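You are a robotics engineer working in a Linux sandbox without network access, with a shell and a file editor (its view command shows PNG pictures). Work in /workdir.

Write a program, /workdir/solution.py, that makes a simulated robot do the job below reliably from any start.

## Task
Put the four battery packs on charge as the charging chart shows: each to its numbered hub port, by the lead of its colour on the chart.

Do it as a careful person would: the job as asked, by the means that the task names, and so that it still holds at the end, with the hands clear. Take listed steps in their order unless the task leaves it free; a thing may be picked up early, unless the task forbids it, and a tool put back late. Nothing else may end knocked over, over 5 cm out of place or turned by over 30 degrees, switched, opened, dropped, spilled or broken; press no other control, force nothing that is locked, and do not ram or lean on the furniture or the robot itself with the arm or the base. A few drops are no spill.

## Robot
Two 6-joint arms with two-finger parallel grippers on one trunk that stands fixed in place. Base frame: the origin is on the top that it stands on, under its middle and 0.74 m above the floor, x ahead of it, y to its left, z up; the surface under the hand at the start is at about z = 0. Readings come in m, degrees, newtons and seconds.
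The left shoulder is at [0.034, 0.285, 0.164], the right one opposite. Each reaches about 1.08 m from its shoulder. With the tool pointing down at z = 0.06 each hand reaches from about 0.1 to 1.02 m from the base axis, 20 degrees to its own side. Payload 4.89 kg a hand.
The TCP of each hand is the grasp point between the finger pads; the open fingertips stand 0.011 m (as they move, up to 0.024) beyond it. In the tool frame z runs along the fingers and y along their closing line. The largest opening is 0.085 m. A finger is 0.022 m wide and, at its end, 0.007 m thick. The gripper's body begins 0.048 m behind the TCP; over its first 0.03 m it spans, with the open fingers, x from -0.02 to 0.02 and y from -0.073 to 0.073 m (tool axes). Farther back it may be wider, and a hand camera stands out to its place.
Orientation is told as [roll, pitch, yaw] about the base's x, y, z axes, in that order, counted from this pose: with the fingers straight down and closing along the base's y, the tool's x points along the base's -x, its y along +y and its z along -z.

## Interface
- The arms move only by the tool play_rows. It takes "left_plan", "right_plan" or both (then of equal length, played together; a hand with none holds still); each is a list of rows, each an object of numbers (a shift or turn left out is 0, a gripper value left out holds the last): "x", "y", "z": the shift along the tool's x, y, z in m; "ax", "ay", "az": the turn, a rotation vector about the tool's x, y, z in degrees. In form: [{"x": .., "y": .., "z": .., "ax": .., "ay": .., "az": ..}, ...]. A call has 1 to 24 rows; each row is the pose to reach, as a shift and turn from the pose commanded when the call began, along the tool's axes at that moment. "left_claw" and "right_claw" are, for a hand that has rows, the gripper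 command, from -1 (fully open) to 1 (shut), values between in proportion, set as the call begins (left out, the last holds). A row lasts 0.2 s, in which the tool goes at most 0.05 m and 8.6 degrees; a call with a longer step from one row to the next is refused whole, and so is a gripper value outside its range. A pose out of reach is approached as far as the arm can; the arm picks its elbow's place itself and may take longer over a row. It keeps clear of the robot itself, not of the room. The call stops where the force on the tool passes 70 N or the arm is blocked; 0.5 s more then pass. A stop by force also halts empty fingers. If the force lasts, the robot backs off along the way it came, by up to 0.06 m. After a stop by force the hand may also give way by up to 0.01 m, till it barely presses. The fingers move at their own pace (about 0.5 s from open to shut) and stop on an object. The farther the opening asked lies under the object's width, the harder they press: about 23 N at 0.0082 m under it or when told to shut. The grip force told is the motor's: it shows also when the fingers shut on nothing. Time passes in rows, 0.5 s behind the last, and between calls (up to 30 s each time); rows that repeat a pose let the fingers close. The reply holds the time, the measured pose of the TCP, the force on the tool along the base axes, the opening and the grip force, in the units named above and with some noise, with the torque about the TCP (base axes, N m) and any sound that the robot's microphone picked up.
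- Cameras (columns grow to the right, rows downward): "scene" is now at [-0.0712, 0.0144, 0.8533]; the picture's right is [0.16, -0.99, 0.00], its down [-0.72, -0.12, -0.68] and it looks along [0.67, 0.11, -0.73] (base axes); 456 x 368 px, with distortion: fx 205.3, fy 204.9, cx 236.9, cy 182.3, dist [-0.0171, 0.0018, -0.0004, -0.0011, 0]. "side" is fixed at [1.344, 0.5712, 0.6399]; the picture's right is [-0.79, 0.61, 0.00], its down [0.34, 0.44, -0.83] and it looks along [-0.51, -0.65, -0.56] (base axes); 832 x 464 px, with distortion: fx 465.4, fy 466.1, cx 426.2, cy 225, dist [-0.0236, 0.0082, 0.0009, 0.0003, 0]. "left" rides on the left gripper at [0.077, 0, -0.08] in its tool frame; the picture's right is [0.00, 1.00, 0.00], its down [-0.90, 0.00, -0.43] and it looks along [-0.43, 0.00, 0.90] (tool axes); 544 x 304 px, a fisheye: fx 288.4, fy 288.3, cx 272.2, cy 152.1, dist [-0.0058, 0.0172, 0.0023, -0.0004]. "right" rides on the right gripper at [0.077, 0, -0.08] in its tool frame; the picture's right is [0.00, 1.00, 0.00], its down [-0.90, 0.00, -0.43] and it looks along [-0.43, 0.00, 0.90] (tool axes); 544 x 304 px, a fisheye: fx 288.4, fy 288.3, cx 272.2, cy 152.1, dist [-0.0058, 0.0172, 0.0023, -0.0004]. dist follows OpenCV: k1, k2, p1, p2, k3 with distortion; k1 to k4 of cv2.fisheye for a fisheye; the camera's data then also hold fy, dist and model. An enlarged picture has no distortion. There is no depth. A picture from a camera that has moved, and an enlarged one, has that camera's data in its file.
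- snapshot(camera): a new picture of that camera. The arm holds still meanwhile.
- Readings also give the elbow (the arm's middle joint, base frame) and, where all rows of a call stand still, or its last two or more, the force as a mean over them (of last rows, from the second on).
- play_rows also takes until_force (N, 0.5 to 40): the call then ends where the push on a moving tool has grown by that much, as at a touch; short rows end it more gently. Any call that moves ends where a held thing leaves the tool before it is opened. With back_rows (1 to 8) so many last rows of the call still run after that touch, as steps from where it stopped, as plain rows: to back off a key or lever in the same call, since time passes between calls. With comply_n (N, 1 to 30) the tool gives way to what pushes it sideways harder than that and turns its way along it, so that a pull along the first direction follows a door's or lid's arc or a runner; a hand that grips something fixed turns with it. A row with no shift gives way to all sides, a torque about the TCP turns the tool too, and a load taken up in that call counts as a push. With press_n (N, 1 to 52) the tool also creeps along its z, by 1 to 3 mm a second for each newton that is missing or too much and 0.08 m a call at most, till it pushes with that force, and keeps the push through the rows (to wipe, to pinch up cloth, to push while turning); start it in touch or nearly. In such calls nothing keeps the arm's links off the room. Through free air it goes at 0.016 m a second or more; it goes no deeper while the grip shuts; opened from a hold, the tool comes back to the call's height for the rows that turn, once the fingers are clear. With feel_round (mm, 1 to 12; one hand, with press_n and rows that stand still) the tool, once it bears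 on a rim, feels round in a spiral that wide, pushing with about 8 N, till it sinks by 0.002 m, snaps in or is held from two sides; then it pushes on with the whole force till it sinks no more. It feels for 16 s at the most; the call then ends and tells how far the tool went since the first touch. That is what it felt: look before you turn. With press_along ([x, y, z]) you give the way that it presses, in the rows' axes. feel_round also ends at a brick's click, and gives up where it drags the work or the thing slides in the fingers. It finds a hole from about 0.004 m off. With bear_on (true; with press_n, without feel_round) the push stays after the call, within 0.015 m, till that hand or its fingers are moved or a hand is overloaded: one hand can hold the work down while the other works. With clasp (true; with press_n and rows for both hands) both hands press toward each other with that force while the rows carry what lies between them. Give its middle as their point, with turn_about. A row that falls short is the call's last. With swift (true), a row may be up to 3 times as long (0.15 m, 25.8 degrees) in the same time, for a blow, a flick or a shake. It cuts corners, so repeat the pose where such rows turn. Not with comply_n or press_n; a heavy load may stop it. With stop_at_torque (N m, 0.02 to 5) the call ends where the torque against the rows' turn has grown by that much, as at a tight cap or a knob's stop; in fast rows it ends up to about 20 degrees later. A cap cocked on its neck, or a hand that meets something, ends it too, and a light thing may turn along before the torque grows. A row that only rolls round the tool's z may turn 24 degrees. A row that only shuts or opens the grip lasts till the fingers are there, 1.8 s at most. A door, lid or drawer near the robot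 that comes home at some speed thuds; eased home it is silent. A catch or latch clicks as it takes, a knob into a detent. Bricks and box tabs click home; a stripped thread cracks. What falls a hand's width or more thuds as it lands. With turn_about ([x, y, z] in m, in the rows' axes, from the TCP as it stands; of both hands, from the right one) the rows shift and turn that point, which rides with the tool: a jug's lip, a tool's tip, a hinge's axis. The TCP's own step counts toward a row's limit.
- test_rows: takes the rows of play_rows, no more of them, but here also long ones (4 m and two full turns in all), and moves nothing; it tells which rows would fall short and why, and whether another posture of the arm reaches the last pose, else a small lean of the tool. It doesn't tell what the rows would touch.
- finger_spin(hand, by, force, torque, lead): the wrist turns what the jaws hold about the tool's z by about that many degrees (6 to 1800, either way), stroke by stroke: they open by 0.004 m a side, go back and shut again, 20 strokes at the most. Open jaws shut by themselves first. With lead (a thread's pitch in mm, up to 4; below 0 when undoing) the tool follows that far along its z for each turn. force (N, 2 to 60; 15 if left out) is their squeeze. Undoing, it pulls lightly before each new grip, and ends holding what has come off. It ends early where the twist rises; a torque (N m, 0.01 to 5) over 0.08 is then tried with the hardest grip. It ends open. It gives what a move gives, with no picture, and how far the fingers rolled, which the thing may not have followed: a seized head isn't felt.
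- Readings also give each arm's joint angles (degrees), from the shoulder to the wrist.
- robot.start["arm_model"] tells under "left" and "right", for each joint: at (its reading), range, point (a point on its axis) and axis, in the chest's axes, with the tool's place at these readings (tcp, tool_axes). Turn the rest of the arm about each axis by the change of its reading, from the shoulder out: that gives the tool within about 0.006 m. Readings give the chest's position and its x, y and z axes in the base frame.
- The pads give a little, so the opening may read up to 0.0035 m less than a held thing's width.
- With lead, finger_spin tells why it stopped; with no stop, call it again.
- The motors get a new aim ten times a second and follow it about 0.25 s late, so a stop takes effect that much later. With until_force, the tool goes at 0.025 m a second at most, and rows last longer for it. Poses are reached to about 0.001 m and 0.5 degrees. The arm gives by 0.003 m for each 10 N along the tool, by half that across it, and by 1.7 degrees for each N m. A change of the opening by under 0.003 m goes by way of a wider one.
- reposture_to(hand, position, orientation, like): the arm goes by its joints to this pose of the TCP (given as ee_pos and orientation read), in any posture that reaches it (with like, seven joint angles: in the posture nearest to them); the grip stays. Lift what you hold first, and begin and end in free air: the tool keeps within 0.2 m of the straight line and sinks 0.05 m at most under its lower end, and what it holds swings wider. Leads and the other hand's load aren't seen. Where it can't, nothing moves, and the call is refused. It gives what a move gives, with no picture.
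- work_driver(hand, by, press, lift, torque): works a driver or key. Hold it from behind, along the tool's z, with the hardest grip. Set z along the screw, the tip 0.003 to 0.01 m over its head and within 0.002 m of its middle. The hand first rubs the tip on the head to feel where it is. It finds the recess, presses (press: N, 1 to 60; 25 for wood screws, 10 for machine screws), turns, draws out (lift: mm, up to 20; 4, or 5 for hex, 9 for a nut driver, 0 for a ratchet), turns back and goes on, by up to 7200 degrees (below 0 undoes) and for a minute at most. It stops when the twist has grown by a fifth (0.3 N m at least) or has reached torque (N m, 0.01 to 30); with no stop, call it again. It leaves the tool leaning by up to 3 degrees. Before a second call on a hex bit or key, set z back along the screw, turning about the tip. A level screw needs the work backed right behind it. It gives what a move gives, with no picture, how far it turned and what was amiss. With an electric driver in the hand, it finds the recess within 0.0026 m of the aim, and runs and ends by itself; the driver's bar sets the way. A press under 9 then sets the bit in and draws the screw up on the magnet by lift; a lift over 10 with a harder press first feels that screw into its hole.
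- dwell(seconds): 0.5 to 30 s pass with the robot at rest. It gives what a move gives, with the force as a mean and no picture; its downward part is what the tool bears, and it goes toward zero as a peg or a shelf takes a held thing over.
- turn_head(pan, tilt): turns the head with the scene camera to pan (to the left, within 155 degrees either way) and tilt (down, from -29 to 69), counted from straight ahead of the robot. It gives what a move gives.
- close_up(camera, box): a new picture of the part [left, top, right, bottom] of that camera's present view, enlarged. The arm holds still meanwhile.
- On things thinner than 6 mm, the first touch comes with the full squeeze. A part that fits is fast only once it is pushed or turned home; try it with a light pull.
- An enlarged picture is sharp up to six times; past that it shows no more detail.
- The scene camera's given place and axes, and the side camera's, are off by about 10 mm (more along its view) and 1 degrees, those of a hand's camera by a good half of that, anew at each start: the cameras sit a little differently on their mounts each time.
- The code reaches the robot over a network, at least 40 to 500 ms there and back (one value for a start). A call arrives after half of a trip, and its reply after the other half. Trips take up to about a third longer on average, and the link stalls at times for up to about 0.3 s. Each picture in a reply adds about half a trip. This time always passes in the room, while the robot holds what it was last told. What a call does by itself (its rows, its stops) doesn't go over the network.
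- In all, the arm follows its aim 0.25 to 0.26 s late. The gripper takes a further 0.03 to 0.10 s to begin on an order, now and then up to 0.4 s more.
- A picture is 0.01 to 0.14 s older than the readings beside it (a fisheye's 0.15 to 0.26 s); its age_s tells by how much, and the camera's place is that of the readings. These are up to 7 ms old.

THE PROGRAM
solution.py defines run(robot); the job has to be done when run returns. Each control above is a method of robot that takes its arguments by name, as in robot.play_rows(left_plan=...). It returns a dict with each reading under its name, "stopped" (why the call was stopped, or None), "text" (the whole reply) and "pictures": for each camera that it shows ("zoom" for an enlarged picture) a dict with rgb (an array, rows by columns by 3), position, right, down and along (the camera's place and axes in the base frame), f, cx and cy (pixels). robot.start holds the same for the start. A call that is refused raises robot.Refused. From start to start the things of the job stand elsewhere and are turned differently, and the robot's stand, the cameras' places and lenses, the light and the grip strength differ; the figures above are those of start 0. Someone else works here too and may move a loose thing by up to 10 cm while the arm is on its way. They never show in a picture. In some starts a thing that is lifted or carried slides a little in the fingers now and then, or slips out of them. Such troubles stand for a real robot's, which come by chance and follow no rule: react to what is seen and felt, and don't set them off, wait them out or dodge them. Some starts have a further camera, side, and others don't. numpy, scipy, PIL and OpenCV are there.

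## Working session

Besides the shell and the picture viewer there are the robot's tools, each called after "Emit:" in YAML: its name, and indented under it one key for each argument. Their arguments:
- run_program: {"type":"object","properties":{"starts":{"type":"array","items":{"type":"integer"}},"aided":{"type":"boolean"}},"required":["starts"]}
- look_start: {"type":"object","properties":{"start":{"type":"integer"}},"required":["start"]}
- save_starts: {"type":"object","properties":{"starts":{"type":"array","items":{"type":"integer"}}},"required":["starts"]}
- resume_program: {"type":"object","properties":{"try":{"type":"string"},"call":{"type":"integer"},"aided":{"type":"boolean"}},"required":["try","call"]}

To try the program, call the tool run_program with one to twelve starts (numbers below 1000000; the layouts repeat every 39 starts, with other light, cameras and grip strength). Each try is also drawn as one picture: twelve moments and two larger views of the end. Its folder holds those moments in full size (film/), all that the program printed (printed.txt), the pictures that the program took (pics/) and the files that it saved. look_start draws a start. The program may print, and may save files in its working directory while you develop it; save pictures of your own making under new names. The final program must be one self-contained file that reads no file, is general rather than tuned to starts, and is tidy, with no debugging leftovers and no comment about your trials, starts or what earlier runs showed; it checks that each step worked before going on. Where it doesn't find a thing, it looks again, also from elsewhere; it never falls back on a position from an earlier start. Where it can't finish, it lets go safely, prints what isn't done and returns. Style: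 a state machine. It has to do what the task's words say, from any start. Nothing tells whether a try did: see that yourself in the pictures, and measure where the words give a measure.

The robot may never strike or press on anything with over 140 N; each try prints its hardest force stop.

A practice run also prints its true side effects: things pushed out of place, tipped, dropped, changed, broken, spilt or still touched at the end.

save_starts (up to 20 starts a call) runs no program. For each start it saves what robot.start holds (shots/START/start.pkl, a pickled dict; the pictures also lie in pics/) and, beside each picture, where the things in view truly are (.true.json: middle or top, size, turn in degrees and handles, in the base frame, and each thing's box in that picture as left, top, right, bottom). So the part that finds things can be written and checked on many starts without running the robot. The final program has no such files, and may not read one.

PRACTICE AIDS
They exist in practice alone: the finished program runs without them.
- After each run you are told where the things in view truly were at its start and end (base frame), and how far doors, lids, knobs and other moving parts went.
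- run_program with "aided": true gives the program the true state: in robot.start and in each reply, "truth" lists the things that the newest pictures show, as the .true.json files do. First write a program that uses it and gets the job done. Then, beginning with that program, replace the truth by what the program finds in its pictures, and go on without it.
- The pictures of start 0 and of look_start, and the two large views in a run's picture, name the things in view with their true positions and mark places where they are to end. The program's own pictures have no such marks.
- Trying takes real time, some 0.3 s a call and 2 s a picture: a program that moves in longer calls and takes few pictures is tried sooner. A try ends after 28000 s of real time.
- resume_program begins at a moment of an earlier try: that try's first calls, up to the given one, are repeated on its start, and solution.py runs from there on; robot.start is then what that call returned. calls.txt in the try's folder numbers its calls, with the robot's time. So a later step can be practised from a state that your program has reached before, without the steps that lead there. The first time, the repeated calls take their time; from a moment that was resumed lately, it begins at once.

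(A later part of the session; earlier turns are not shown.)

Emit:
run_program:
  starts: [100,101,102,103,104,105,106,107,108,109,110,111]

```text
start 100: the program ran to its end; ended at 879 s after 567 calls; force stops 0; side effects: none; picture: runs/022_start100/film.png
truly, at the start (base frame, m): green lead middle [0.956, -0.231, 0.002]; large green plug middle [0.859, -0.133, 0.005], turned 71.0 degrees; small green plug middle [0.819, -0.25, 0.004], turned 71.0 degrees; red lead middle [0.919, -0.388, 0.002]; large red plug middle [0.784, -0.357, 0.005], turned 104.0 degrees; small red plug middle [0.813, -0.477, 0.004], turned 104.0 degrees; yellow lead middle [0.928, 0.326, 0.002]; large yellow plug middle [0.813, 0.25, 0.005], turned 96.0 degrees; small yellow plug middle [0.799, 0.374, 0.004], turned 96.0 degrees; blue lead middle [0.978, 0.102, 0.002]; large blue plug middle [0.91, -0.018, 0.005], turned 124.0 degrees; small blue plug middle [0.841, 0.085, 0.004], turned 124.0 degrees; battery pack middle [0.66, -0.25, 0.028], turned 90.0 degrees; battery pack middle [0.66, -0.36, 0.028], turned 90.0 degrees; battery pack middle [0.66, 0.15, 0.028], turned 90.0 degrees; battery pack middle [0.66, 0.26, 0.028], turned 90.0 degrees
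truly, at the end (base frame, m): green lead middle [0.854, -0.23, 0.012]; large green plug middle [0.744, -0.104, 0.028], turned 90.0 degrees; small green plug middle [0.744, -0.36, 0.028], turned 90.0 degrees; red lead middle [0.859, -0.145, 0.013]; large red plug middle [0.744, -0.032, 0.028], turned 90.0 degrees; small red plug middle [0.744, -0.25, 0.028], turned 90.0 degrees; yellow lead middle [0.86, 0.045, 0.013]; large yellow plug middle [0.744, -0.068, 0.028], turned 90.0 degrees; small yellow plug middle [0.744, 0.149, 0.028], turned 90.0 degrees; blue lead middle [0.86, 0.147, 0.013]; large blue plug middle [0.744, 0.04, 0.028], turned 90.0 degrees; small blue plug middle [0.744, 0.26, 0.028], turned 90.0 degrees; battery pack middle [0.659, -0.25, 0.028], turned 90.0 degrees; battery pack middle [0.66, 0.26, 0.028], turned 90.0 degrees; battery pack middle [0.659, -0.36, 0.028], turned 90.0 degrees; charging chart middle [0.461, -0.05, 0.133], turned 90.0 degrees
truly, parts that move: brown snack box left back ear turns from 90 (shut) to 0 (open) degrees: 0 at the start, 0 to 0 on the way, 0 at the end; brown snack box left side turns from 90 (shut) to 0 (open) degrees: 0 at the start, 0 to 0 on the way, 0 at the end
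chart: pack A by the green lead to port 2, pack B by the red lead to port 4, pack C by the yellow lead to port 3, pack D by the blue lead to port 6
all packs are on charge as the chart shows

start 101: the program ran to its end; ended at 850 s after 534 calls; force stops 0; side effects: none; picture: runs/022_start101/film.png
truly, at the start (base frame, m): green lead middle [0.962, -0.033, 0.004]; large green plug middle [0.824, -0.049, 0.005], turned 124.0 degrees; small green plug middle [0.893, -0.152, 0.004], turned 123.0 degrees; red lead middle [0.933, -0.318, 0.002]; large red plug middle [0.795, -0.314, 0.005], turned 115.0 degrees; small red plug middle [0.848, -0.426, 0.004], turned 115.0 degrees; yellow lead middle [1.031, 0.186, 0.0]; large yellow plug middle [0.893, 0.185, 0.005], turned 64.0 degrees; small yellow plug middle [0.948, 0.296, 0.004], turned 64.0 degrees; blue lead middle [0.922, 0.031, 0.002]; large blue plug middle [0.787, 0.014, 0.005], turned 70.0 degrees; small blue plug middle [0.826, 0.132, 0.004], turned 72.0 degrees; battery pack middle [0.66, 0.26, 0.028], turned 90.0 degrees; battery pack middle [0.66, 0.15, 0.028], turned 90.0 degrees; charging chart middle [0.468, -0.046, 0.133], turned 90.0 degrees; battery pack middle [0.66, -0.25, 0.028], turned 90.0 degrees
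truly, at the end (base frame, m): green lead middle [0.852, -0.221, 0.013]; large green plug middle [0.744, -0.104, 0.028], turned 90.0 degrees; small green plug middle [0.744, -0.36, 0.028], turned 90.0 degrees; red lead middle [0.855, -0.16, 0.014]; large red plug middle [0.744, -0.032, 0.028], turned 90.0 degrees; small red plug middle [0.744, -0.25, 0.028], turned 90.0 degrees; yellow lead middle [0.853, 0.067, 0.015]; large yellow plug middle [0.744, -0.068, 0.028], turned 90.0 degrees; small yellow plug middle [0.744, 0.15, 0.028], turned 90.0 degrees; blue lead middle [0.854, 0.127, 0.013]; large blue plug middle [0.744, 0.04, 0.028], turned 90.0 degrees; small blue plug middle [0.744, 0.26, 0.028], turned 90.0 degrees; battery pack middle [0.66, 0.26, 0.028], turned 90.0 degrees; battery pack middle [0.659, -0.25, 0.028], turned 90.0 degrees; battery pack middle [0.659, -0.36, 0.028], turned 90.0 degrees; charging chart middle [0.468, -0.046, 0.133], turned 90.0 degrees
truly, parts that move: brown snack box left back ear turns from 90 (shut) to 0 (open) degrees: 0 at the start, 0 to 0 on the way, 0 at the end; brown snack box left side turns from 90 (shut) to 0 (open) degrees: 0 at the start, 0 to 0 on the way, 0 at the end
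chart: pack A by the green lead to port 2, pack B by the red lead to port 4, pack C by the yellow lead to port 3, pack D by the blue lead to port 6
all packs are on charge as the chart shows

start 102: the program ran to its end; ended at 902 s after 611 calls; force stops 0; side effects: none; picture: runs/022_start102/film.png
truly, at the start (base frame, m): green lead middle [0.957, -0.138, 0.002]; large green plug middle [0.82, -0.12, 0.005], turned 109.0 degrees; small green plug middle [0.861, -0.237, 0.004], turned 109.0 degrees; red lead middle [1.027, -0.425, 0.001]; large red plug middle [0.959, -0.304, 0.005], turned 56.0 degrees; small red plug middle [0.89, -0.408, 0.004], turned 56.0 degrees; yellow lead middle [0.982, 0.186, 0.002]; large yellow plug middle [0.886, 0.089, 0.005], turned 110.0 degrees; small yellow plug middle [0.845, 0.202, 0.004], turned 113.0 degrees; blue lead middle [0.931, 0.158, 0.003]; large blue plug middle [0.882, 0.038, 0.005], turned 122.0 degrees; small blue plug middle [0.784, 0.132, 0.004], turned 125.0 degrees; battery pack middle [0.66, 0.26, 0.028], turned 90.0 degrees; battery pack middle [0.66, 0.15, 0.028], turned 90.0 degrees; charging chart middle [0.469, -0.029, 0.133], turned 89.0 degrees; battery pack middle [0.66, -0.25, 0.028], turned 90.0 degrees
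truly, at the end (base frame, m): green lead middle [0.854, -0.233, 0.012]; large green plug middle [0.744, -0.104, 0.028], turned 90.0 degrees; small green plug middle [0.744, -0.36, 0.028], turned 90.0 degrees; red lead middle [0.86, -0.141, 0.014]; large red plug middle [0.744, -0.032, 0.028], turned 90.0 degrees; small red plug middle [0.744, -0.251, 0.028], turned 90.0 degrees; yellow lead middle [0.859, 0.042, 0.012]; large yellow plug middle [0.744, -0.068, 0.028], turned 90.0 degrees; small yellow plug middle [0.744, 0.15, 0.028], turned 90.0 degrees; blue lead middle [0.86, 0.149, 0.013]; large blue plug middle [0.744, 0.04, 0.028], turned 90.0 degrees; small blue plug middle [0.744, 0.259, 0.028], turned 89.0 degrees; battery pack middle [0.66, 0.259, 0.028], turned 90.0 degrees; battery pack middle [0.659, -0.25, 0.028], turned 90.0 degrees; battery pack middle [0.659, -0.36, 0.028], turned 90.0 degrees; battery pack middle [0.66, 0.15, 0.028], turned 90.0 degrees
truly, parts that move: brown snack box left back ear turns from 90 (shut) to 0 (open) degrees: 0 at the start, 0 to 0 on the way, 0 at the end; brown snack box left side turns from 90 (shut) to 0 (open) degrees: 0 at the start, 0 to 0 on the way, 0 at the end
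chart: pack A by the green lead to port 2, pack B by the red lead to port 4, pack C by the yellow lead to port 3, pack D by the blue lead to port 6
all packs are on charge as the chart shows

start 103: the program ran to its end; ended at 829 s after 558 calls; force stops 0; side effects: none; picture: runs/022_start103/film.png
truly, at the start (base frame, m): green lead middle [0.939, -0.174, 0.002]; large green plug middle [0.849, -0.069, 0.005], turned 67.0 degrees; small green plug middle [0.801, -0.184, 0.004], turned 67.0 degrees; red lead middle [0.971, -0.332, 0.002]; large red plug middle [0.833, -0.337, 0.005], turned 119.0 degrees; small red plug middle [0.893, -0.445, 0.004], turned 119.0 degrees; yellow lead middle [0.911, 0.245, 0.002]; large yellow plug middle [0.805, 0.157, 0.005], turned 103.0 degrees; small yellow plug middle [0.778, 0.278, 0.004], turned 103.0 degrees; blue lead middle [0.977, 0.042, 0.002]; large blue plug middle [0.847, -0.006, 0.005], turned 83.0 degrees; small blue plug middle [0.862, 0.117, 0.004], turned 83.0 degrees; battery pack middle [0.66, 0.26, 0.028], turned 90.0 degrees; battery pack middle [0.66, 0.15, 0.028], turned 90.0 degrees; battery pack middle [0.66, -0.25, 0.028], turned 90.0 degrees; battery pack middle [0.66, -0.36, 0.028], turned 90.0 degrees
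truly, at the end (base frame, m): green lead middle [0.854, -0.23, 0.014]; large green plug middle [0.744, -0.104, 0.028], turned 90.0 degrees; small green plug middle [0.744, -0.36, 0.028], turned 90.0 degrees; red lead middle [0.859, -0.148, 0.012]; large red plug middle [0.744, -0.032, 0.028], turned 90.0 degrees; small red plug middle [0.744, -0.25, 0.028], turned 90.0 degrees; yellow lead middle [0.86, 0.044, 0.014]; large yellow plug middle [0.744, -0.068, 0.028], turned 91.0 degrees; small yellow plug middle [0.744, 0.15, 0.028], turned 90.0 degrees; blue lead middle [0.858, 0.144, 0.011]; large blue plug middle [0.744, 0.04, 0.028], turned 90.0 degrees; small blue plug middle [0.744, 0.26, 0.028], turned 90.0 degrees; battery pack middle [0.66, 0.26, 0.028], turned 90.0 degrees; battery pack middle [0.659, -0.25, 0.028], turned 90.0 degrees; battery pack middle [0.659, -0.36, 0.028], turned 90.0 degrees; charging chart middle [0.461, -0.05, 0.133], turned 90.0 degrees
truly, parts that move: brown snack box left back ear turns from 90 (shut) to 0 (open) degrees: 0 at the start, 0 to 0 on the way, 0 at the end; brown snack box left side turns from 90 (shut) to 0 (open) degrees: 0 at the start, 0 to 0 on the way, 0 at the end; brown snack box left front ear turns from 90 (shut) to 0 (open) degrees: -0 at the start, -0 to -0 on the way, -0 at the end
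chart: pack A by the green lead to port 2, pack B by the red lead to port 4, pack C by the yellow lead to port 3, pack D by the blue lead to port 6
all packs are on charge as the chart shows

start 104: the program ran to its end; ended at 819 s after 581 calls; force stops 0; side effects: none; picture: runs/022_start104/film.png
truly, at the start (base frame, m): green lead middle [0.934, -0.196, 0.002]; large green plug middle [0.827, -0.109, 0.005], turned 77.0 degrees; small green plug middle [0.8, -0.23, 0.004], turned 77.0 degrees; red lead middle [0.988, -0.369, 0.002]; large red plug middle [0.857, -0.323, 0.005], turned 98.0 degrees; small red plug middle [0.873, -0.446, 0.004], turned 98.0 degrees; yellow lead middle [0.984, 0.326, 0.002]; large yellow plug middle [0.881, 0.233, 0.005], turned 105.0 degrees; small yellow plug middle [0.849, 0.353, 0.004], turned 105.0 degrees; blue lead middle [0.955, -0.016, 0.002]; large blue plug middle [0.816, -0.015, 0.005], turned 63.0 degrees; small blue plug middle [0.873, 0.096, 0.004], turned 63.0 degrees; battery pack middle [0.66, -0.25, 0.028], turned 90.0 degrees; battery pack middle [0.66, -0.36, 0.028], turned 90.0 degrees; battery pack middle [0.66, 0.26, 0.028], turned 90.0 degrees; battery pack middle [0.66, 0.15, 0.028], turned 90.0 degrees
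truly, at the end (base frame, m): green lead middle [0.854, -0.234, 0.014]; large green plug middle [0.744, -0.104, 0.028], turned 90.0 degrees; small green plug middle [0.744, -0.361, 0.028], turned 90.0 degrees; red lead middle [0.86, -0.139, 0.012]; large red plug middle [0.744, -0.032, 0.028], turned 90.0 degrees; small red plug middle [0.744, -0.249, 0.028], turned 90.0 degrees; yellow lead middle [0.859, 0.044, 0.013]; large yellow plug middle [0.744, -0.068, 0.028], turned 90.0 degrees; small yellow plug middle [0.744, 0.15, 0.028], turned 90.0 degrees; blue lead middle [0.859, 0.148, 0.013]; large blue plug middle [0.744, 0.04, 0.028], turned 90.0 degrees; small blue plug middle [0.744, 0.261, 0.028], turned 90.0 degrees; battery pack middle [0.66, 0.26, 0.028], turned 90.0 degrees; battery pack middle [0.66, -0.25, 0.028], turned 90.0 degrees; battery pack middle [0.66, -0.36, 0.028], turned 90.0 degrees; battery pack middle [0.66, 0.15, 0.028], turned 90.0 degrees
truly, parts that move: brown snack box left back ear turns from 90 (shut) to 0 (open) degrees: 0 at the start, 0 to 0 on the way, 0 at the end; brown snack box left side turns from 90 (shut) to 0 (open) degrees: 0 at the start, 0 to 0 on the way, 0 at the end
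chart: pack A by the green lead to port 2, pack B by the red lead to port 4, pack C by the yellow lead to port 3, pack D by the blue lead to port 6
all packs are on charge as the chart shows

start 105: the program ran to its end; ended at 1018 s after 629 calls; force stops 0; side effects: none; picture: runs/022_start105/film.png
truly, at the start (base frame, m): green lead middle [0.997, -0.089, 0.002]; large green plug middle [0.864, -0.052, 0.005], turned 101.0 degrees; small green plug middle [0.888, -0.173, 0.004], turned 101.0 degrees; red lead middle [0.977, -0.413, 0.002]; large red plug middle [0.855, -0.349, 0.005], turned 89.0 degrees; small red plug middle [0.853, -0.473, 0.004], turned 89.0 degrees; yellow lead middle [0.994, 0.171, 0.002]; large yellow plug middle [0.858, 0.194, 0.005], turned 53.0 degrees; small yellow plug middle [0.932, 0.294, 0.004], turned 53.0 degrees; blue lead middle [0.921, -0.036, 0.003]; large blue plug middle [0.784, -0.05, 0.005], turned 70.0 degrees; small blue plug middle [0.827, 0.066, 0.004], turned 70.0 degrees; charging chart middle [0.461, -0.05, 0.133], turned 90.0 degrees; battery pack middle [0.66, -0.25, 0.028], turned 90.0 degrees; battery pack middle [0.66, 0.15, 0.028], turned 90.0 degrees; battery pack middle [0.66, 0.26, 0.028], turned 90.0 degrees
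truly, at the end (base frame, m): green lead middle [0.854, -0.231, 0.012]; large green plug middle [0.744, -0.104, 0.028], turned 90.0 degrees; small green plug middle [0.744, -0.36, 0.028], turned 90.0 degrees; red lead middle [0.86, -0.141, 0.013]; large red plug middle [0.744, -0.032, 0.028], turned 90.0 degrees; small red plug middle [0.744, -0.25, 0.028], turned 90.0 degrees; yellow lead middle [0.853, 0.068, 0.015]; large yellow plug middle [0.744, -0.068, 0.028], turned 90.0 degrees; small yellow plug middle [0.744, 0.151, 0.028], turned 90.0 degrees; blue lead middle [0.853, 0.127, 0.013]; large blue plug middle [0.744, 0.04, 0.028], turned 90.0 degrees; small blue plug middle [0.744, 0.26, 0.028], turned 90.0 degrees; battery pack middle [0.66, 0.26, 0.028], turned 90.0 degrees; battery pack middle [0.66, -0.25, 0.028], turned 90.0 degrees; battery pack middle [0.66, -0.36, 0.028], turned 90.0 degrees; charging chart middle [0.461, -0.05, 0.133], turned 90.0 degrees
truly, parts that move: brown snack box left back ear turns from 90 (shut) to 0 (open) degrees: 0 at the start, 0 to 0 on the way, 0 at the end; brown snack box left side turns from 90 (shut) to 0 (open) degrees: 0 at the start, 0 to 0 on the way, 0 at the end
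chart: pack A by the green lead to port 2, pack B by the red lead to port 4, pack C by the yellow lead to port 3, pack D by the blue lead to port 6
all packs are on charge as the chart shows

start 106: the program ran to its end; ended at 1122 s after 705 calls; force stops 0; side effects: none; picture: runs/022_start106/film.png
truly, at the start (base frame, m): green lead middle [0.969, -0.127, 0.003]; large green plug middle [0.835, -0.093, 0.005], turned 104.0 degrees; small green plug middle [0.86, -0.212, 0.004], turned 106.0 degrees; red lead middle [0.956, -0.409, 0.002]; large red plug middle [0.838, -0.336, 0.005], turned 85.0 degrees; small red plug middle [0.828, -0.46, 0.004], turned 85.0 degrees; yellow lead middle [0.933, 0.274, 0.002]; large yellow plug middle [0.847, 0.165, 0.005], turned 115.0 degrees; small yellow plug middle [0.796, 0.278, 0.004], turned 115.0 degrees; blue lead middle [0.911, -0.018, 0.003]; large blue plug middle [0.777, -0.036, 0.005], turned 74.0 degrees; small blue plug middle [0.812, 0.082, 0.004], turned 71.0 degrees; charging chart middle [0.477, -0.065, 0.133], turned 90.0 degrees; battery pack middle [0.66, 0.21, 0.028], turned 90.0 degrees; battery pack middle [0.66, 0.1, 0.028], turned 90.0 degrees; leaflet middle [0.179, -0.1, 0.133], turned -90.0 degrees
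truly, at the end (base frame, m): green lead middle [0.852, -0.269, 0.014]; large green plug middle [0.744, -0.154, 0.028], turned 90.0 degrees; small green plug middle [0.744, -0.41, 0.028], turned 90.0 degrees; red lead middle [0.854, -0.214, 0.011]; large red plug middle [0.744, -0.082, 0.028], turned 90.0 degrees; small red plug middle [0.744, -0.301, 0.028], turned 90.0 degrees; yellow lead middle [0.857, 0.007, 0.015]; large yellow plug middle [0.744, -0.118, 0.028], turned 90.0 degrees; small yellow plug middle [0.744, 0.1, 0.028], turned 90.0 degrees; blue lead middle [0.853, 0.077, 0.012]; large blue plug middle [0.744, -0.01, 0.028], turned 90.0 degrees; small blue plug middle [0.744, 0.209, 0.028], turned 90.0 degrees; charging chart middle [0.477, -0.065, 0.133], turned 90.0 degrees; battery pack middle [0.66, -0.3, 0.028], turned 90.0 degrees; battery pack middle [0.66, 0.21, 0.028], turned 90.0 degrees; battery pack middle [0.659, -0.41, 0.028], turned 90.0 degrees
truly, parts that move: brown snack box left back ear turns from 90 (shut) to 0 (open) degrees: 0 at the start, 0 to 0 on the way, 0 at the end; brown snack box left side turns from 90 (shut) to 0 (open) degrees: 0 at the start, 0 to 0 on the way, 0 at the end; brown snack box left front ear turns from 90 (shut) to 0 (open) degrees: -0 at the start, -0 to -0 on the way, -0 at the end
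chart: pack A by the green lead to port 2, pack B by the red lead to port 4, pack C by the yellow lead to port 3, pack D by the blue lead to port 6
all packs are on charge as the chart shows

start 107: the program ran to its end; ended at 833 s after 575 calls; force stops 0; side effects: none; picture: runs/022_start107/film.png
truly, at the start (base frame, m): green lead middle [0.988, -0.103, 0.002]; large green plug middle [0.851, -0.08, 0.005], turned 107.0 degrees; small green plug middle [0.888, -0.198, 0.004], turned 107.0 degrees; red lead middle [0.913, -0.466, 0.002]; large red plug middle [0.818, -0.365, 0.005], turned 70.0 degrees; small red plug middle [0.776, -0.481, 0.004], turned 70.0 degrees; yellow lead middle [0.879, 0.355, 0.002]; large yellow plug middle [0.774, 0.265, 0.005], turned 104.0 degrees; small yellow plug middle [0.744, 0.386, 0.004], turned 104.0 degrees; blue lead middle [0.907, 0.036, 0.002]; large blue plug middle [0.778, -0.012, 0.005], turned 84.0 degrees; small blue plug middle [0.791, 0.111, 0.004], turned 84.0 degrees; battery pack middle [0.66, -0.36, 0.028], turned 90.0 degrees; battery pack middle [0.66, -0.25, 0.028], turned 90.0 degrees; battery pack middle [0.66, 0.26, 0.028], turned 90.0 degrees; battery pack middle [0.66, 0.15, 0.028], turned 90.0 degrees
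truly, at the end (base frame, m): green lead middle [0.854, -0.231, 0.012]; large green plug middle [0.744, -0.104, 0.028], turned 90.0 degrees; small green plug middle [0.744, -0.361, 0.028], turned 90.0 degrees; red lead middle [0.86, -0.142, 0.013]; large red plug middle [0.744, -0.032, 0.028], turned 90.0 degrees; small red plug middle [0.744, -0.25, 0.028], turned 90.0 degrees; yellow lead middle [0.86, 0.04, 0.013]; large yellow plug middle [0.744, -0.068, 0.028], turned 90.0 degrees; small yellow plug middle [0.744, 0.15, 0.028], turned 90.0 degrees; blue lead middle [0.86, 0.151, 0.013]; large blue plug middle [0.744, 0.04, 0.028], turned 90.0 degrees; small blue plug middle [0.744, 0.26, 0.028], turned 90.0 degrees; battery pack middle [0.66, 0.26, 0.028], turned 90.0 degrees; battery pack middle [0.66, -0.25, 0.028], turned 90.0 degrees; battery pack middle [0.66, -0.36, 0.028], turned 90.0 degrees; charging chart middle [0.461, -0.05, 0.133], turned 90.0 degrees
truly, parts that move: brown snack box left back ear turns from 90 (shut) to 0 (open) degrees: 0 at the start, 0 to 0 on the way, 0 at the end; brown snack box left side turns from 90 (shut) to 0 (open) degrees: 0 at the start, 0 to 0 on the way, 0 at the end; brown snack box left front ear turns from 90 (shut) to 0 (open) degrees: -0 at the start, -0 to -0 on the way, -0 at the end
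chart: pack A by the green lead to port 2, pack B by the red lead to port 4, pack C by the yellow lead to port 3, pack D by the blue lead to port 6
all packs are on charge as the chart shows

start 108: the program ran to its end; ended at 848 s after 614 calls; force stops 0; side effects: none; picture: runs/022_start108/film.png
truly, at the start (base frame, m): green lead middle [0.94, -0.049, 0.002]; large green plug middle [0.802, -0.059, 0.005], turned 121.0 degrees; small green plug middle [0.866, -0.165, 0.004], turned 121.0 degrees; red lead middle [1.049, -0.27, -0.002]; large red plug middle [0.912, -0.258, 0.005], turned 112.0 degrees; small red plug middle [0.958, -0.373, 0.004], turned 112.0 degrees; yellow lead middle [0.91, 0.284, 0.003]; large yellow plug middle [0.774, 0.264, 0.005], turned 75.0 degrees; small yellow plug middle [0.812, 0.382, 0.004], turned 71.0 degrees; blue lead middle [0.921, 0.152, 0.003]; large blue plug middle [0.799, 0.073, 0.005], turned 99.0 degrees; small blue plug middle [0.802, 0.195, 0.004], turned 103.0 degrees; battery pack middle [0.66, 0.26, 0.028], turned 90.0 degrees; battery pack middle [0.66, 0.15, 0.028], turned 90.0 degrees; charging chart middle [0.461, -0.05, 0.133], turned 90.0 degrees; battery pack middle [0.66, -0.25, 0.028], turned 90.0 degrees
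truly, at the end (base frame, m): green lead middle [0.854, -0.23, 0.014]; large green plug middle [0.744, -0.104, 0.028], turned 90.0 degrees; small green plug middle [0.744, -0.36, 0.028], turned 90.0 degrees; red lead middle [0.859, -0.147, 0.012]; large red plug middle [0.744, -0.032, 0.028], turned 90.0 degrees; small red plug middle [0.744, -0.251, 0.028], turned 90.0 degrees; yellow lead middle [0.86, 0.044, 0.014]; large yellow plug middle [0.744, -0.068, 0.028], turned 90.0 degrees; small yellow plug middle [0.744, 0.151, 0.028], turned 90.0 degrees; blue lead middle [0.859, 0.145, 0.012]; large blue plug middle [0.744, 0.04, 0.028], turned 90.0 degrees; small blue plug middle [0.744, 0.26, 0.028], turned 90.0 degrees; battery pack middle [0.659, -0.25, 0.028], turned 90.0 degrees; battery pack middle [0.66, 0.26, 0.028], turned 90.0 degrees; battery pack middle [0.659, -0.36, 0.028], turned 90.0 degrees; charging chart middle [0.461, -0.05, 0.133], turned 90.0 degrees
truly, parts that move: brown snack box left back ear turns from 90 (shut) to 0 (open) degrees: 0 at the start, 0 to 0 on the way, 0 at the end; brown snack box left side turns from 90 (shut) to 0 (open) degrees: 0 at the start, 0 to 0 on the way, 0 at the end; brown snack box left front ear turns from 90 (shut) to 0 (open) degrees: -0 at the start, -0 to -0 on the way, -0 at the end
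chart: pack A by the green lead to port 2, pack B by the red lead to port 4, pack C by the yellow lead to port 3, pack D by the blue lead to port 6
all packs are on charge as the chart shows

start 109: the program ran to its end; ended at 1013 s after 620 calls; force stops 0; side effects: none; picture: runs/022_start109/film.png
truly, at the start (base frame, m): green lead middle [1.001, -0.101, 0.002]; large green plug middle [0.875, -0.044, 0.005], turned 92.0 degrees; small green plug middle [0.88, -0.167, 0.004], turned 92.0 degrees; red lead middle [0.932, -0.367, 0.002]; large red plug middle [0.806, -0.31, 0.005], turned 93.0 degrees; small red plug middle [0.812, -0.434, 0.004], turned 93.0 degrees; yellow lead middle [0.938, 0.168, 0.003]; large yellow plug middle [0.802, 0.195, 0.005], turned 52.0 degrees; small yellow plug middle [0.879, 0.292, 0.004], turned 52.0 degrees; blue lead middle [0.981, 0.063, 0.003]; large blue plug middle [0.859, -0.003, 0.005], turned 92.0 degrees; small blue plug middle [0.856, 0.121, 0.005], turned 93.0 degrees; charging chart middle [0.468, -0.027, 0.133], turned 90.0 degrees; battery pack middle [0.66, 0.15, 0.028], turned 90.0 degrees; battery pack middle [0.66, 0.26, 0.028], turned 90.0 degrees; battery pack middle [0.66, -0.25, 0.028], turned 90.0 degrees
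truly, at the end (base frame, m): green lead middle [0.853, -0.221, 0.013]; large green plug middle [0.744, -0.104, 0.028], turned 90.0 degrees; small green plug middle [0.744, -0.36, 0.028], turned 90.0 degrees; red lead middle [0.854, -0.163, 0.014]; large red plug middle [0.744, -0.032, 0.028], turned 90.0 degrees; small red plug middle [0.744, -0.25, 0.028], turned 90.0 degrees; yellow lead middle [0.86, 0.041, 0.014]; large yellow plug middle [0.744, -0.068, 0.028], turned 90.0 degrees; small yellow plug middle [0.744, 0.15, 0.028], turned 90.0 degrees; blue lead middle [0.859, 0.152, 0.012]; large blue plug middle [0.744, 0.04, 0.028], turned 90.0 degrees; small blue plug middle [0.744, 0.26, 0.028], turned 90.0 degrees; battery pack middle [0.66, 0.26, 0.028], turned 90.0 degrees; battery pack middle [0.66, -0.25, 0.028], turned 90.0 degrees; battery pack middle [0.66, -0.36, 0.028], turned 90.0 degrees; battery pack middle [0.66, 0.15, 0.028], turned 90.0 degrees
truly, parts that move: brown snack box left back ear turns from 90 (shut) to 0 (open) degrees: 0 at the start, 0 to 0 on the way, 0 at the end; brown snack box left side turns from 90 (shut) to 0 (open) degrees: 0 at the start, 0 to 0 on the way, 0 at the end
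chart: pack A by the green lead to port 2, pack B by the red lead to port 4, pack C by the yellow lead to port 3, pack D by the blue lead to port 6
all packs are on charge as the chart shows

start 110: the program ran to its end; ended at 822 s after 555 calls; force stops 0; side effects: none; picture: runs/022_start110/film.png
truly, at the start (base frame, m): green lead middle [0.942, -0.102, 0.004]; large green plug middle [0.816, -0.136, 0.005], turned 134.0 degrees; small green plug middle [0.888, -0.238, 0.004], turned 132.0 degrees; red lead middle [0.958, -0.366, 0.002]; large red plug middle [0.821, -0.383, 0.005], turned 124.0 degrees; small red plug middle [0.89, -0.486, 0.004], turned 124.0 degrees; yellow lead middle [1.034, 0.222, 0.0]; large yellow plug middle [0.933, 0.128, 0.005], turned 106.0 degrees; small yellow plug middle [0.899, 0.247, 0.004], turned 106.0 degrees; blue lead middle [0.951, -0.026, 0.002]; large blue plug middle [0.813, -0.026, 0.005], turned 63.0 degrees; small blue plug middle [0.869, 0.085, 0.004], turned 63.0 degrees; charging chart middle [0.461, -0.1, 0.133], turned 90.0 degrees; battery pack middle [0.66, -0.3, 0.028], turned 90.0 degrees; battery pack middle [0.66, 0.21, 0.028], turned 90.0 degrees; battery pack middle [0.66, 0.1, 0.028], turned 90.0 degrees
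truly, at the end (base frame, m): green lead middle [0.854, -0.28, 0.014]; large green plug middle [0.744, -0.154, 0.028], turned 90.0 degrees; small green plug middle [0.744, -0.41, 0.028], turned 90.0 degrees; red lead middle [0.859, -0.198, 0.012]; large red plug middle [0.744, -0.082, 0.028], turned 90.0 degrees; small red plug middle [0.744, -0.3, 0.028], turned 90.0 degrees; yellow lead middle [0.86, -0.01, 0.014]; large yellow plug middle [0.744, -0.118, 0.028], turned 90.0 degrees; small yellow plug middle [0.744, 0.1, 0.028], turned 90.0 degrees; blue lead middle [0.859, 0.098, 0.012]; large blue plug middle [0.744, -0.01, 0.028], turned 90.0 degrees; small blue plug middle [0.744, 0.21, 0.028], turned 90.0 degrees; charging chart middle [0.461, -0.1, 0.133], turned 90.0 degrees; battery pack middle [0.66, -0.3, 0.028], turned 90.0 degrees; battery pack middle [0.66, 0.21, 0.028], turned 90.0 degrees; battery pack middle [0.659, -0.41, 0.028], turned 90.0 degrees
truly, parts that move: brown snack box left back ear turns from 90 (shut) to 0 (open) degrees: 0 at the start, 0 to 0 on the way, 0 at the end; brown snack box left side turns from 90 (shut) to 0 (open) degrees: 0 at the start, 0 to 0 on the way, 0 at the end; brown snack box left front ear turns from 90 (shut) to 0 (open) degrees: -0 at the start, -0 to -0 on the way, -0 at the end
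chart: pack A by the green lead to port 2, pack B by the red lead to port 4, pack C by the yellow lead to port 3, pack D by the blue lead to port 6
all packs are on charge as the chart shows

start 111: the program ran to its end; ended at 1130 s after 792 calls; force stops 0; side effects: none; picture: runs/022_start111/film.png
truly, at the start (base frame, m): green lead middle [0.955, -0.034, 0.003]; large green plug middle [0.817, -0.069, 0.005], turned 129.0 degrees; small green plug middle [0.903, -0.155, 0.004], turned 127.0 degrees; red lead middle [0.957, -0.354, 0.002]; large red plug middle [0.834, -0.29, 0.005], turned 89.0 degrees; small red plug middle [0.833, -0.414, 0.004], turned 89.0 degrees; yellow lead middle [0.926, 0.242, 0.002]; large yellow plug middle [0.791, 0.213, 0.005], turned 76.0 degrees; small yellow plug middle [0.822, 0.333, 0.004], turned 76.0 degrees; blue lead middle [0.927, 0.038, 0.003]; large blue plug middle [0.788, 0.057, 0.005], turned 56.0 degrees; small blue plug middle [0.861, 0.157, 0.004], turned 57.0 degrees; battery pack middle [0.66, -0.36, 0.028], turned 90.0 degrees; battery pack middle [0.66, -0.25, 0.028], turned 90.0 degrees; charging chart middle [0.468, -0.008, 0.133], turned 91.0 degrees; battery pack middle [0.66, 0.15, 0.028], turned 90.0 degrees
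truly, at the end (base frame, m): green lead middle [0.853, -0.221, 0.013]; large green plug middle [0.744, -0.104, 0.028], turned 90.0 degrees; small green plug middle [0.744, -0.36, 0.028], turned 90.0 degrees; red lead middle [0.855, -0.162, 0.016]; large red plug middle [0.744, -0.032, 0.028], turned 90.0 degrees; small red plug middle [0.744, -0.25, 0.028], turned 90.0 degrees; yellow lead middle [0.856, 0.058, 0.014]; large yellow plug middle [0.744, -0.068, 0.028], turned 90.0 degrees; small yellow plug middle [0.744, 0.151, 0.028], turned 90.0 degrees; blue lead middle [0.853, 0.128, 0.012]; large blue plug middle [0.744, 0.04, 0.028], turned 90.0 degrees; small blue plug middle [0.744, 0.261, 0.028], turned 90.0 degrees; battery pack middle [0.66, 0.26, 0.028], turned 90.0 degrees; battery pack middle [0.66, -0.25, 0.028], turned 90.0 degrees; battery pack middle [0.66, -0.36, 0.028], turned 90.0 degrees; battery pack middle [0.66, 0.15, 0.028], turned 90.0 degrees
truly, parts that move: brown snack box left back ear turns from 90 (shut) to 0 (open) degrees: 0 at the start, 0 to 0 on the way, 0 at the end; brown snack box left side turns from 90 (shut) to 0 (open) degrees: 0 at the start, 0 to 0 on the way, 0 at the end; brown snack box left front ear turns from 90 (shut) to 0 (open) degrees: -0 at the start, -0 to -0 on the way, -0 at the end
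chart: pack A by the green lead to port 2, pack B by the red lead to port 4, pack C by the yellow lead to port 3, pack D by the blue lead to port 6
all packs are on charge as the chart shows
```

View /workdir/runs/022_start111/film.png

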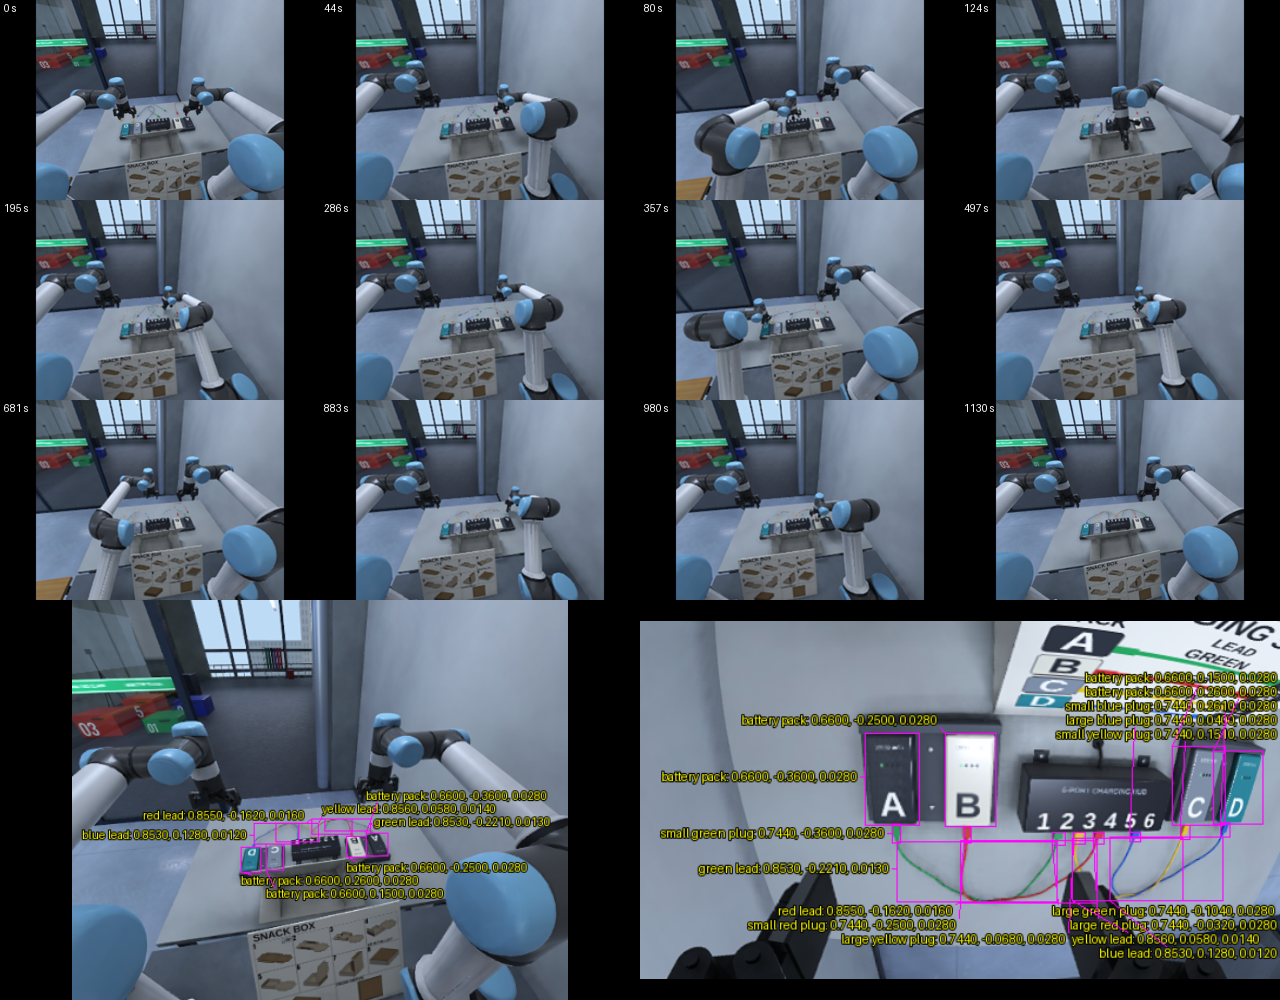

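```bash
cd /workdir && ls runs/022_start111 runs/022_start111/film && ls runs/022_start111/pics | tail -5 && du -sh runs && df -h /workdir | tail -1
```

```text
runs/022_start111:
calls.txt
film
film.png
pics
printed.txt
solution.py

runs/022_start111/film:
00_0s.png
01_44s.png
02_80s.png
03_124s.png
04_195s.png
05_286s.png
06_357s.png
07_497s.png
08_681s.png
09_883s.png
10_980s.png
11_1130s.png
812_zoom.png
831_left.json
831_left.png
844_left.json
844_left.png
4.1G	runs
/dev/vda        252G  5.7G   76G   7% /
```

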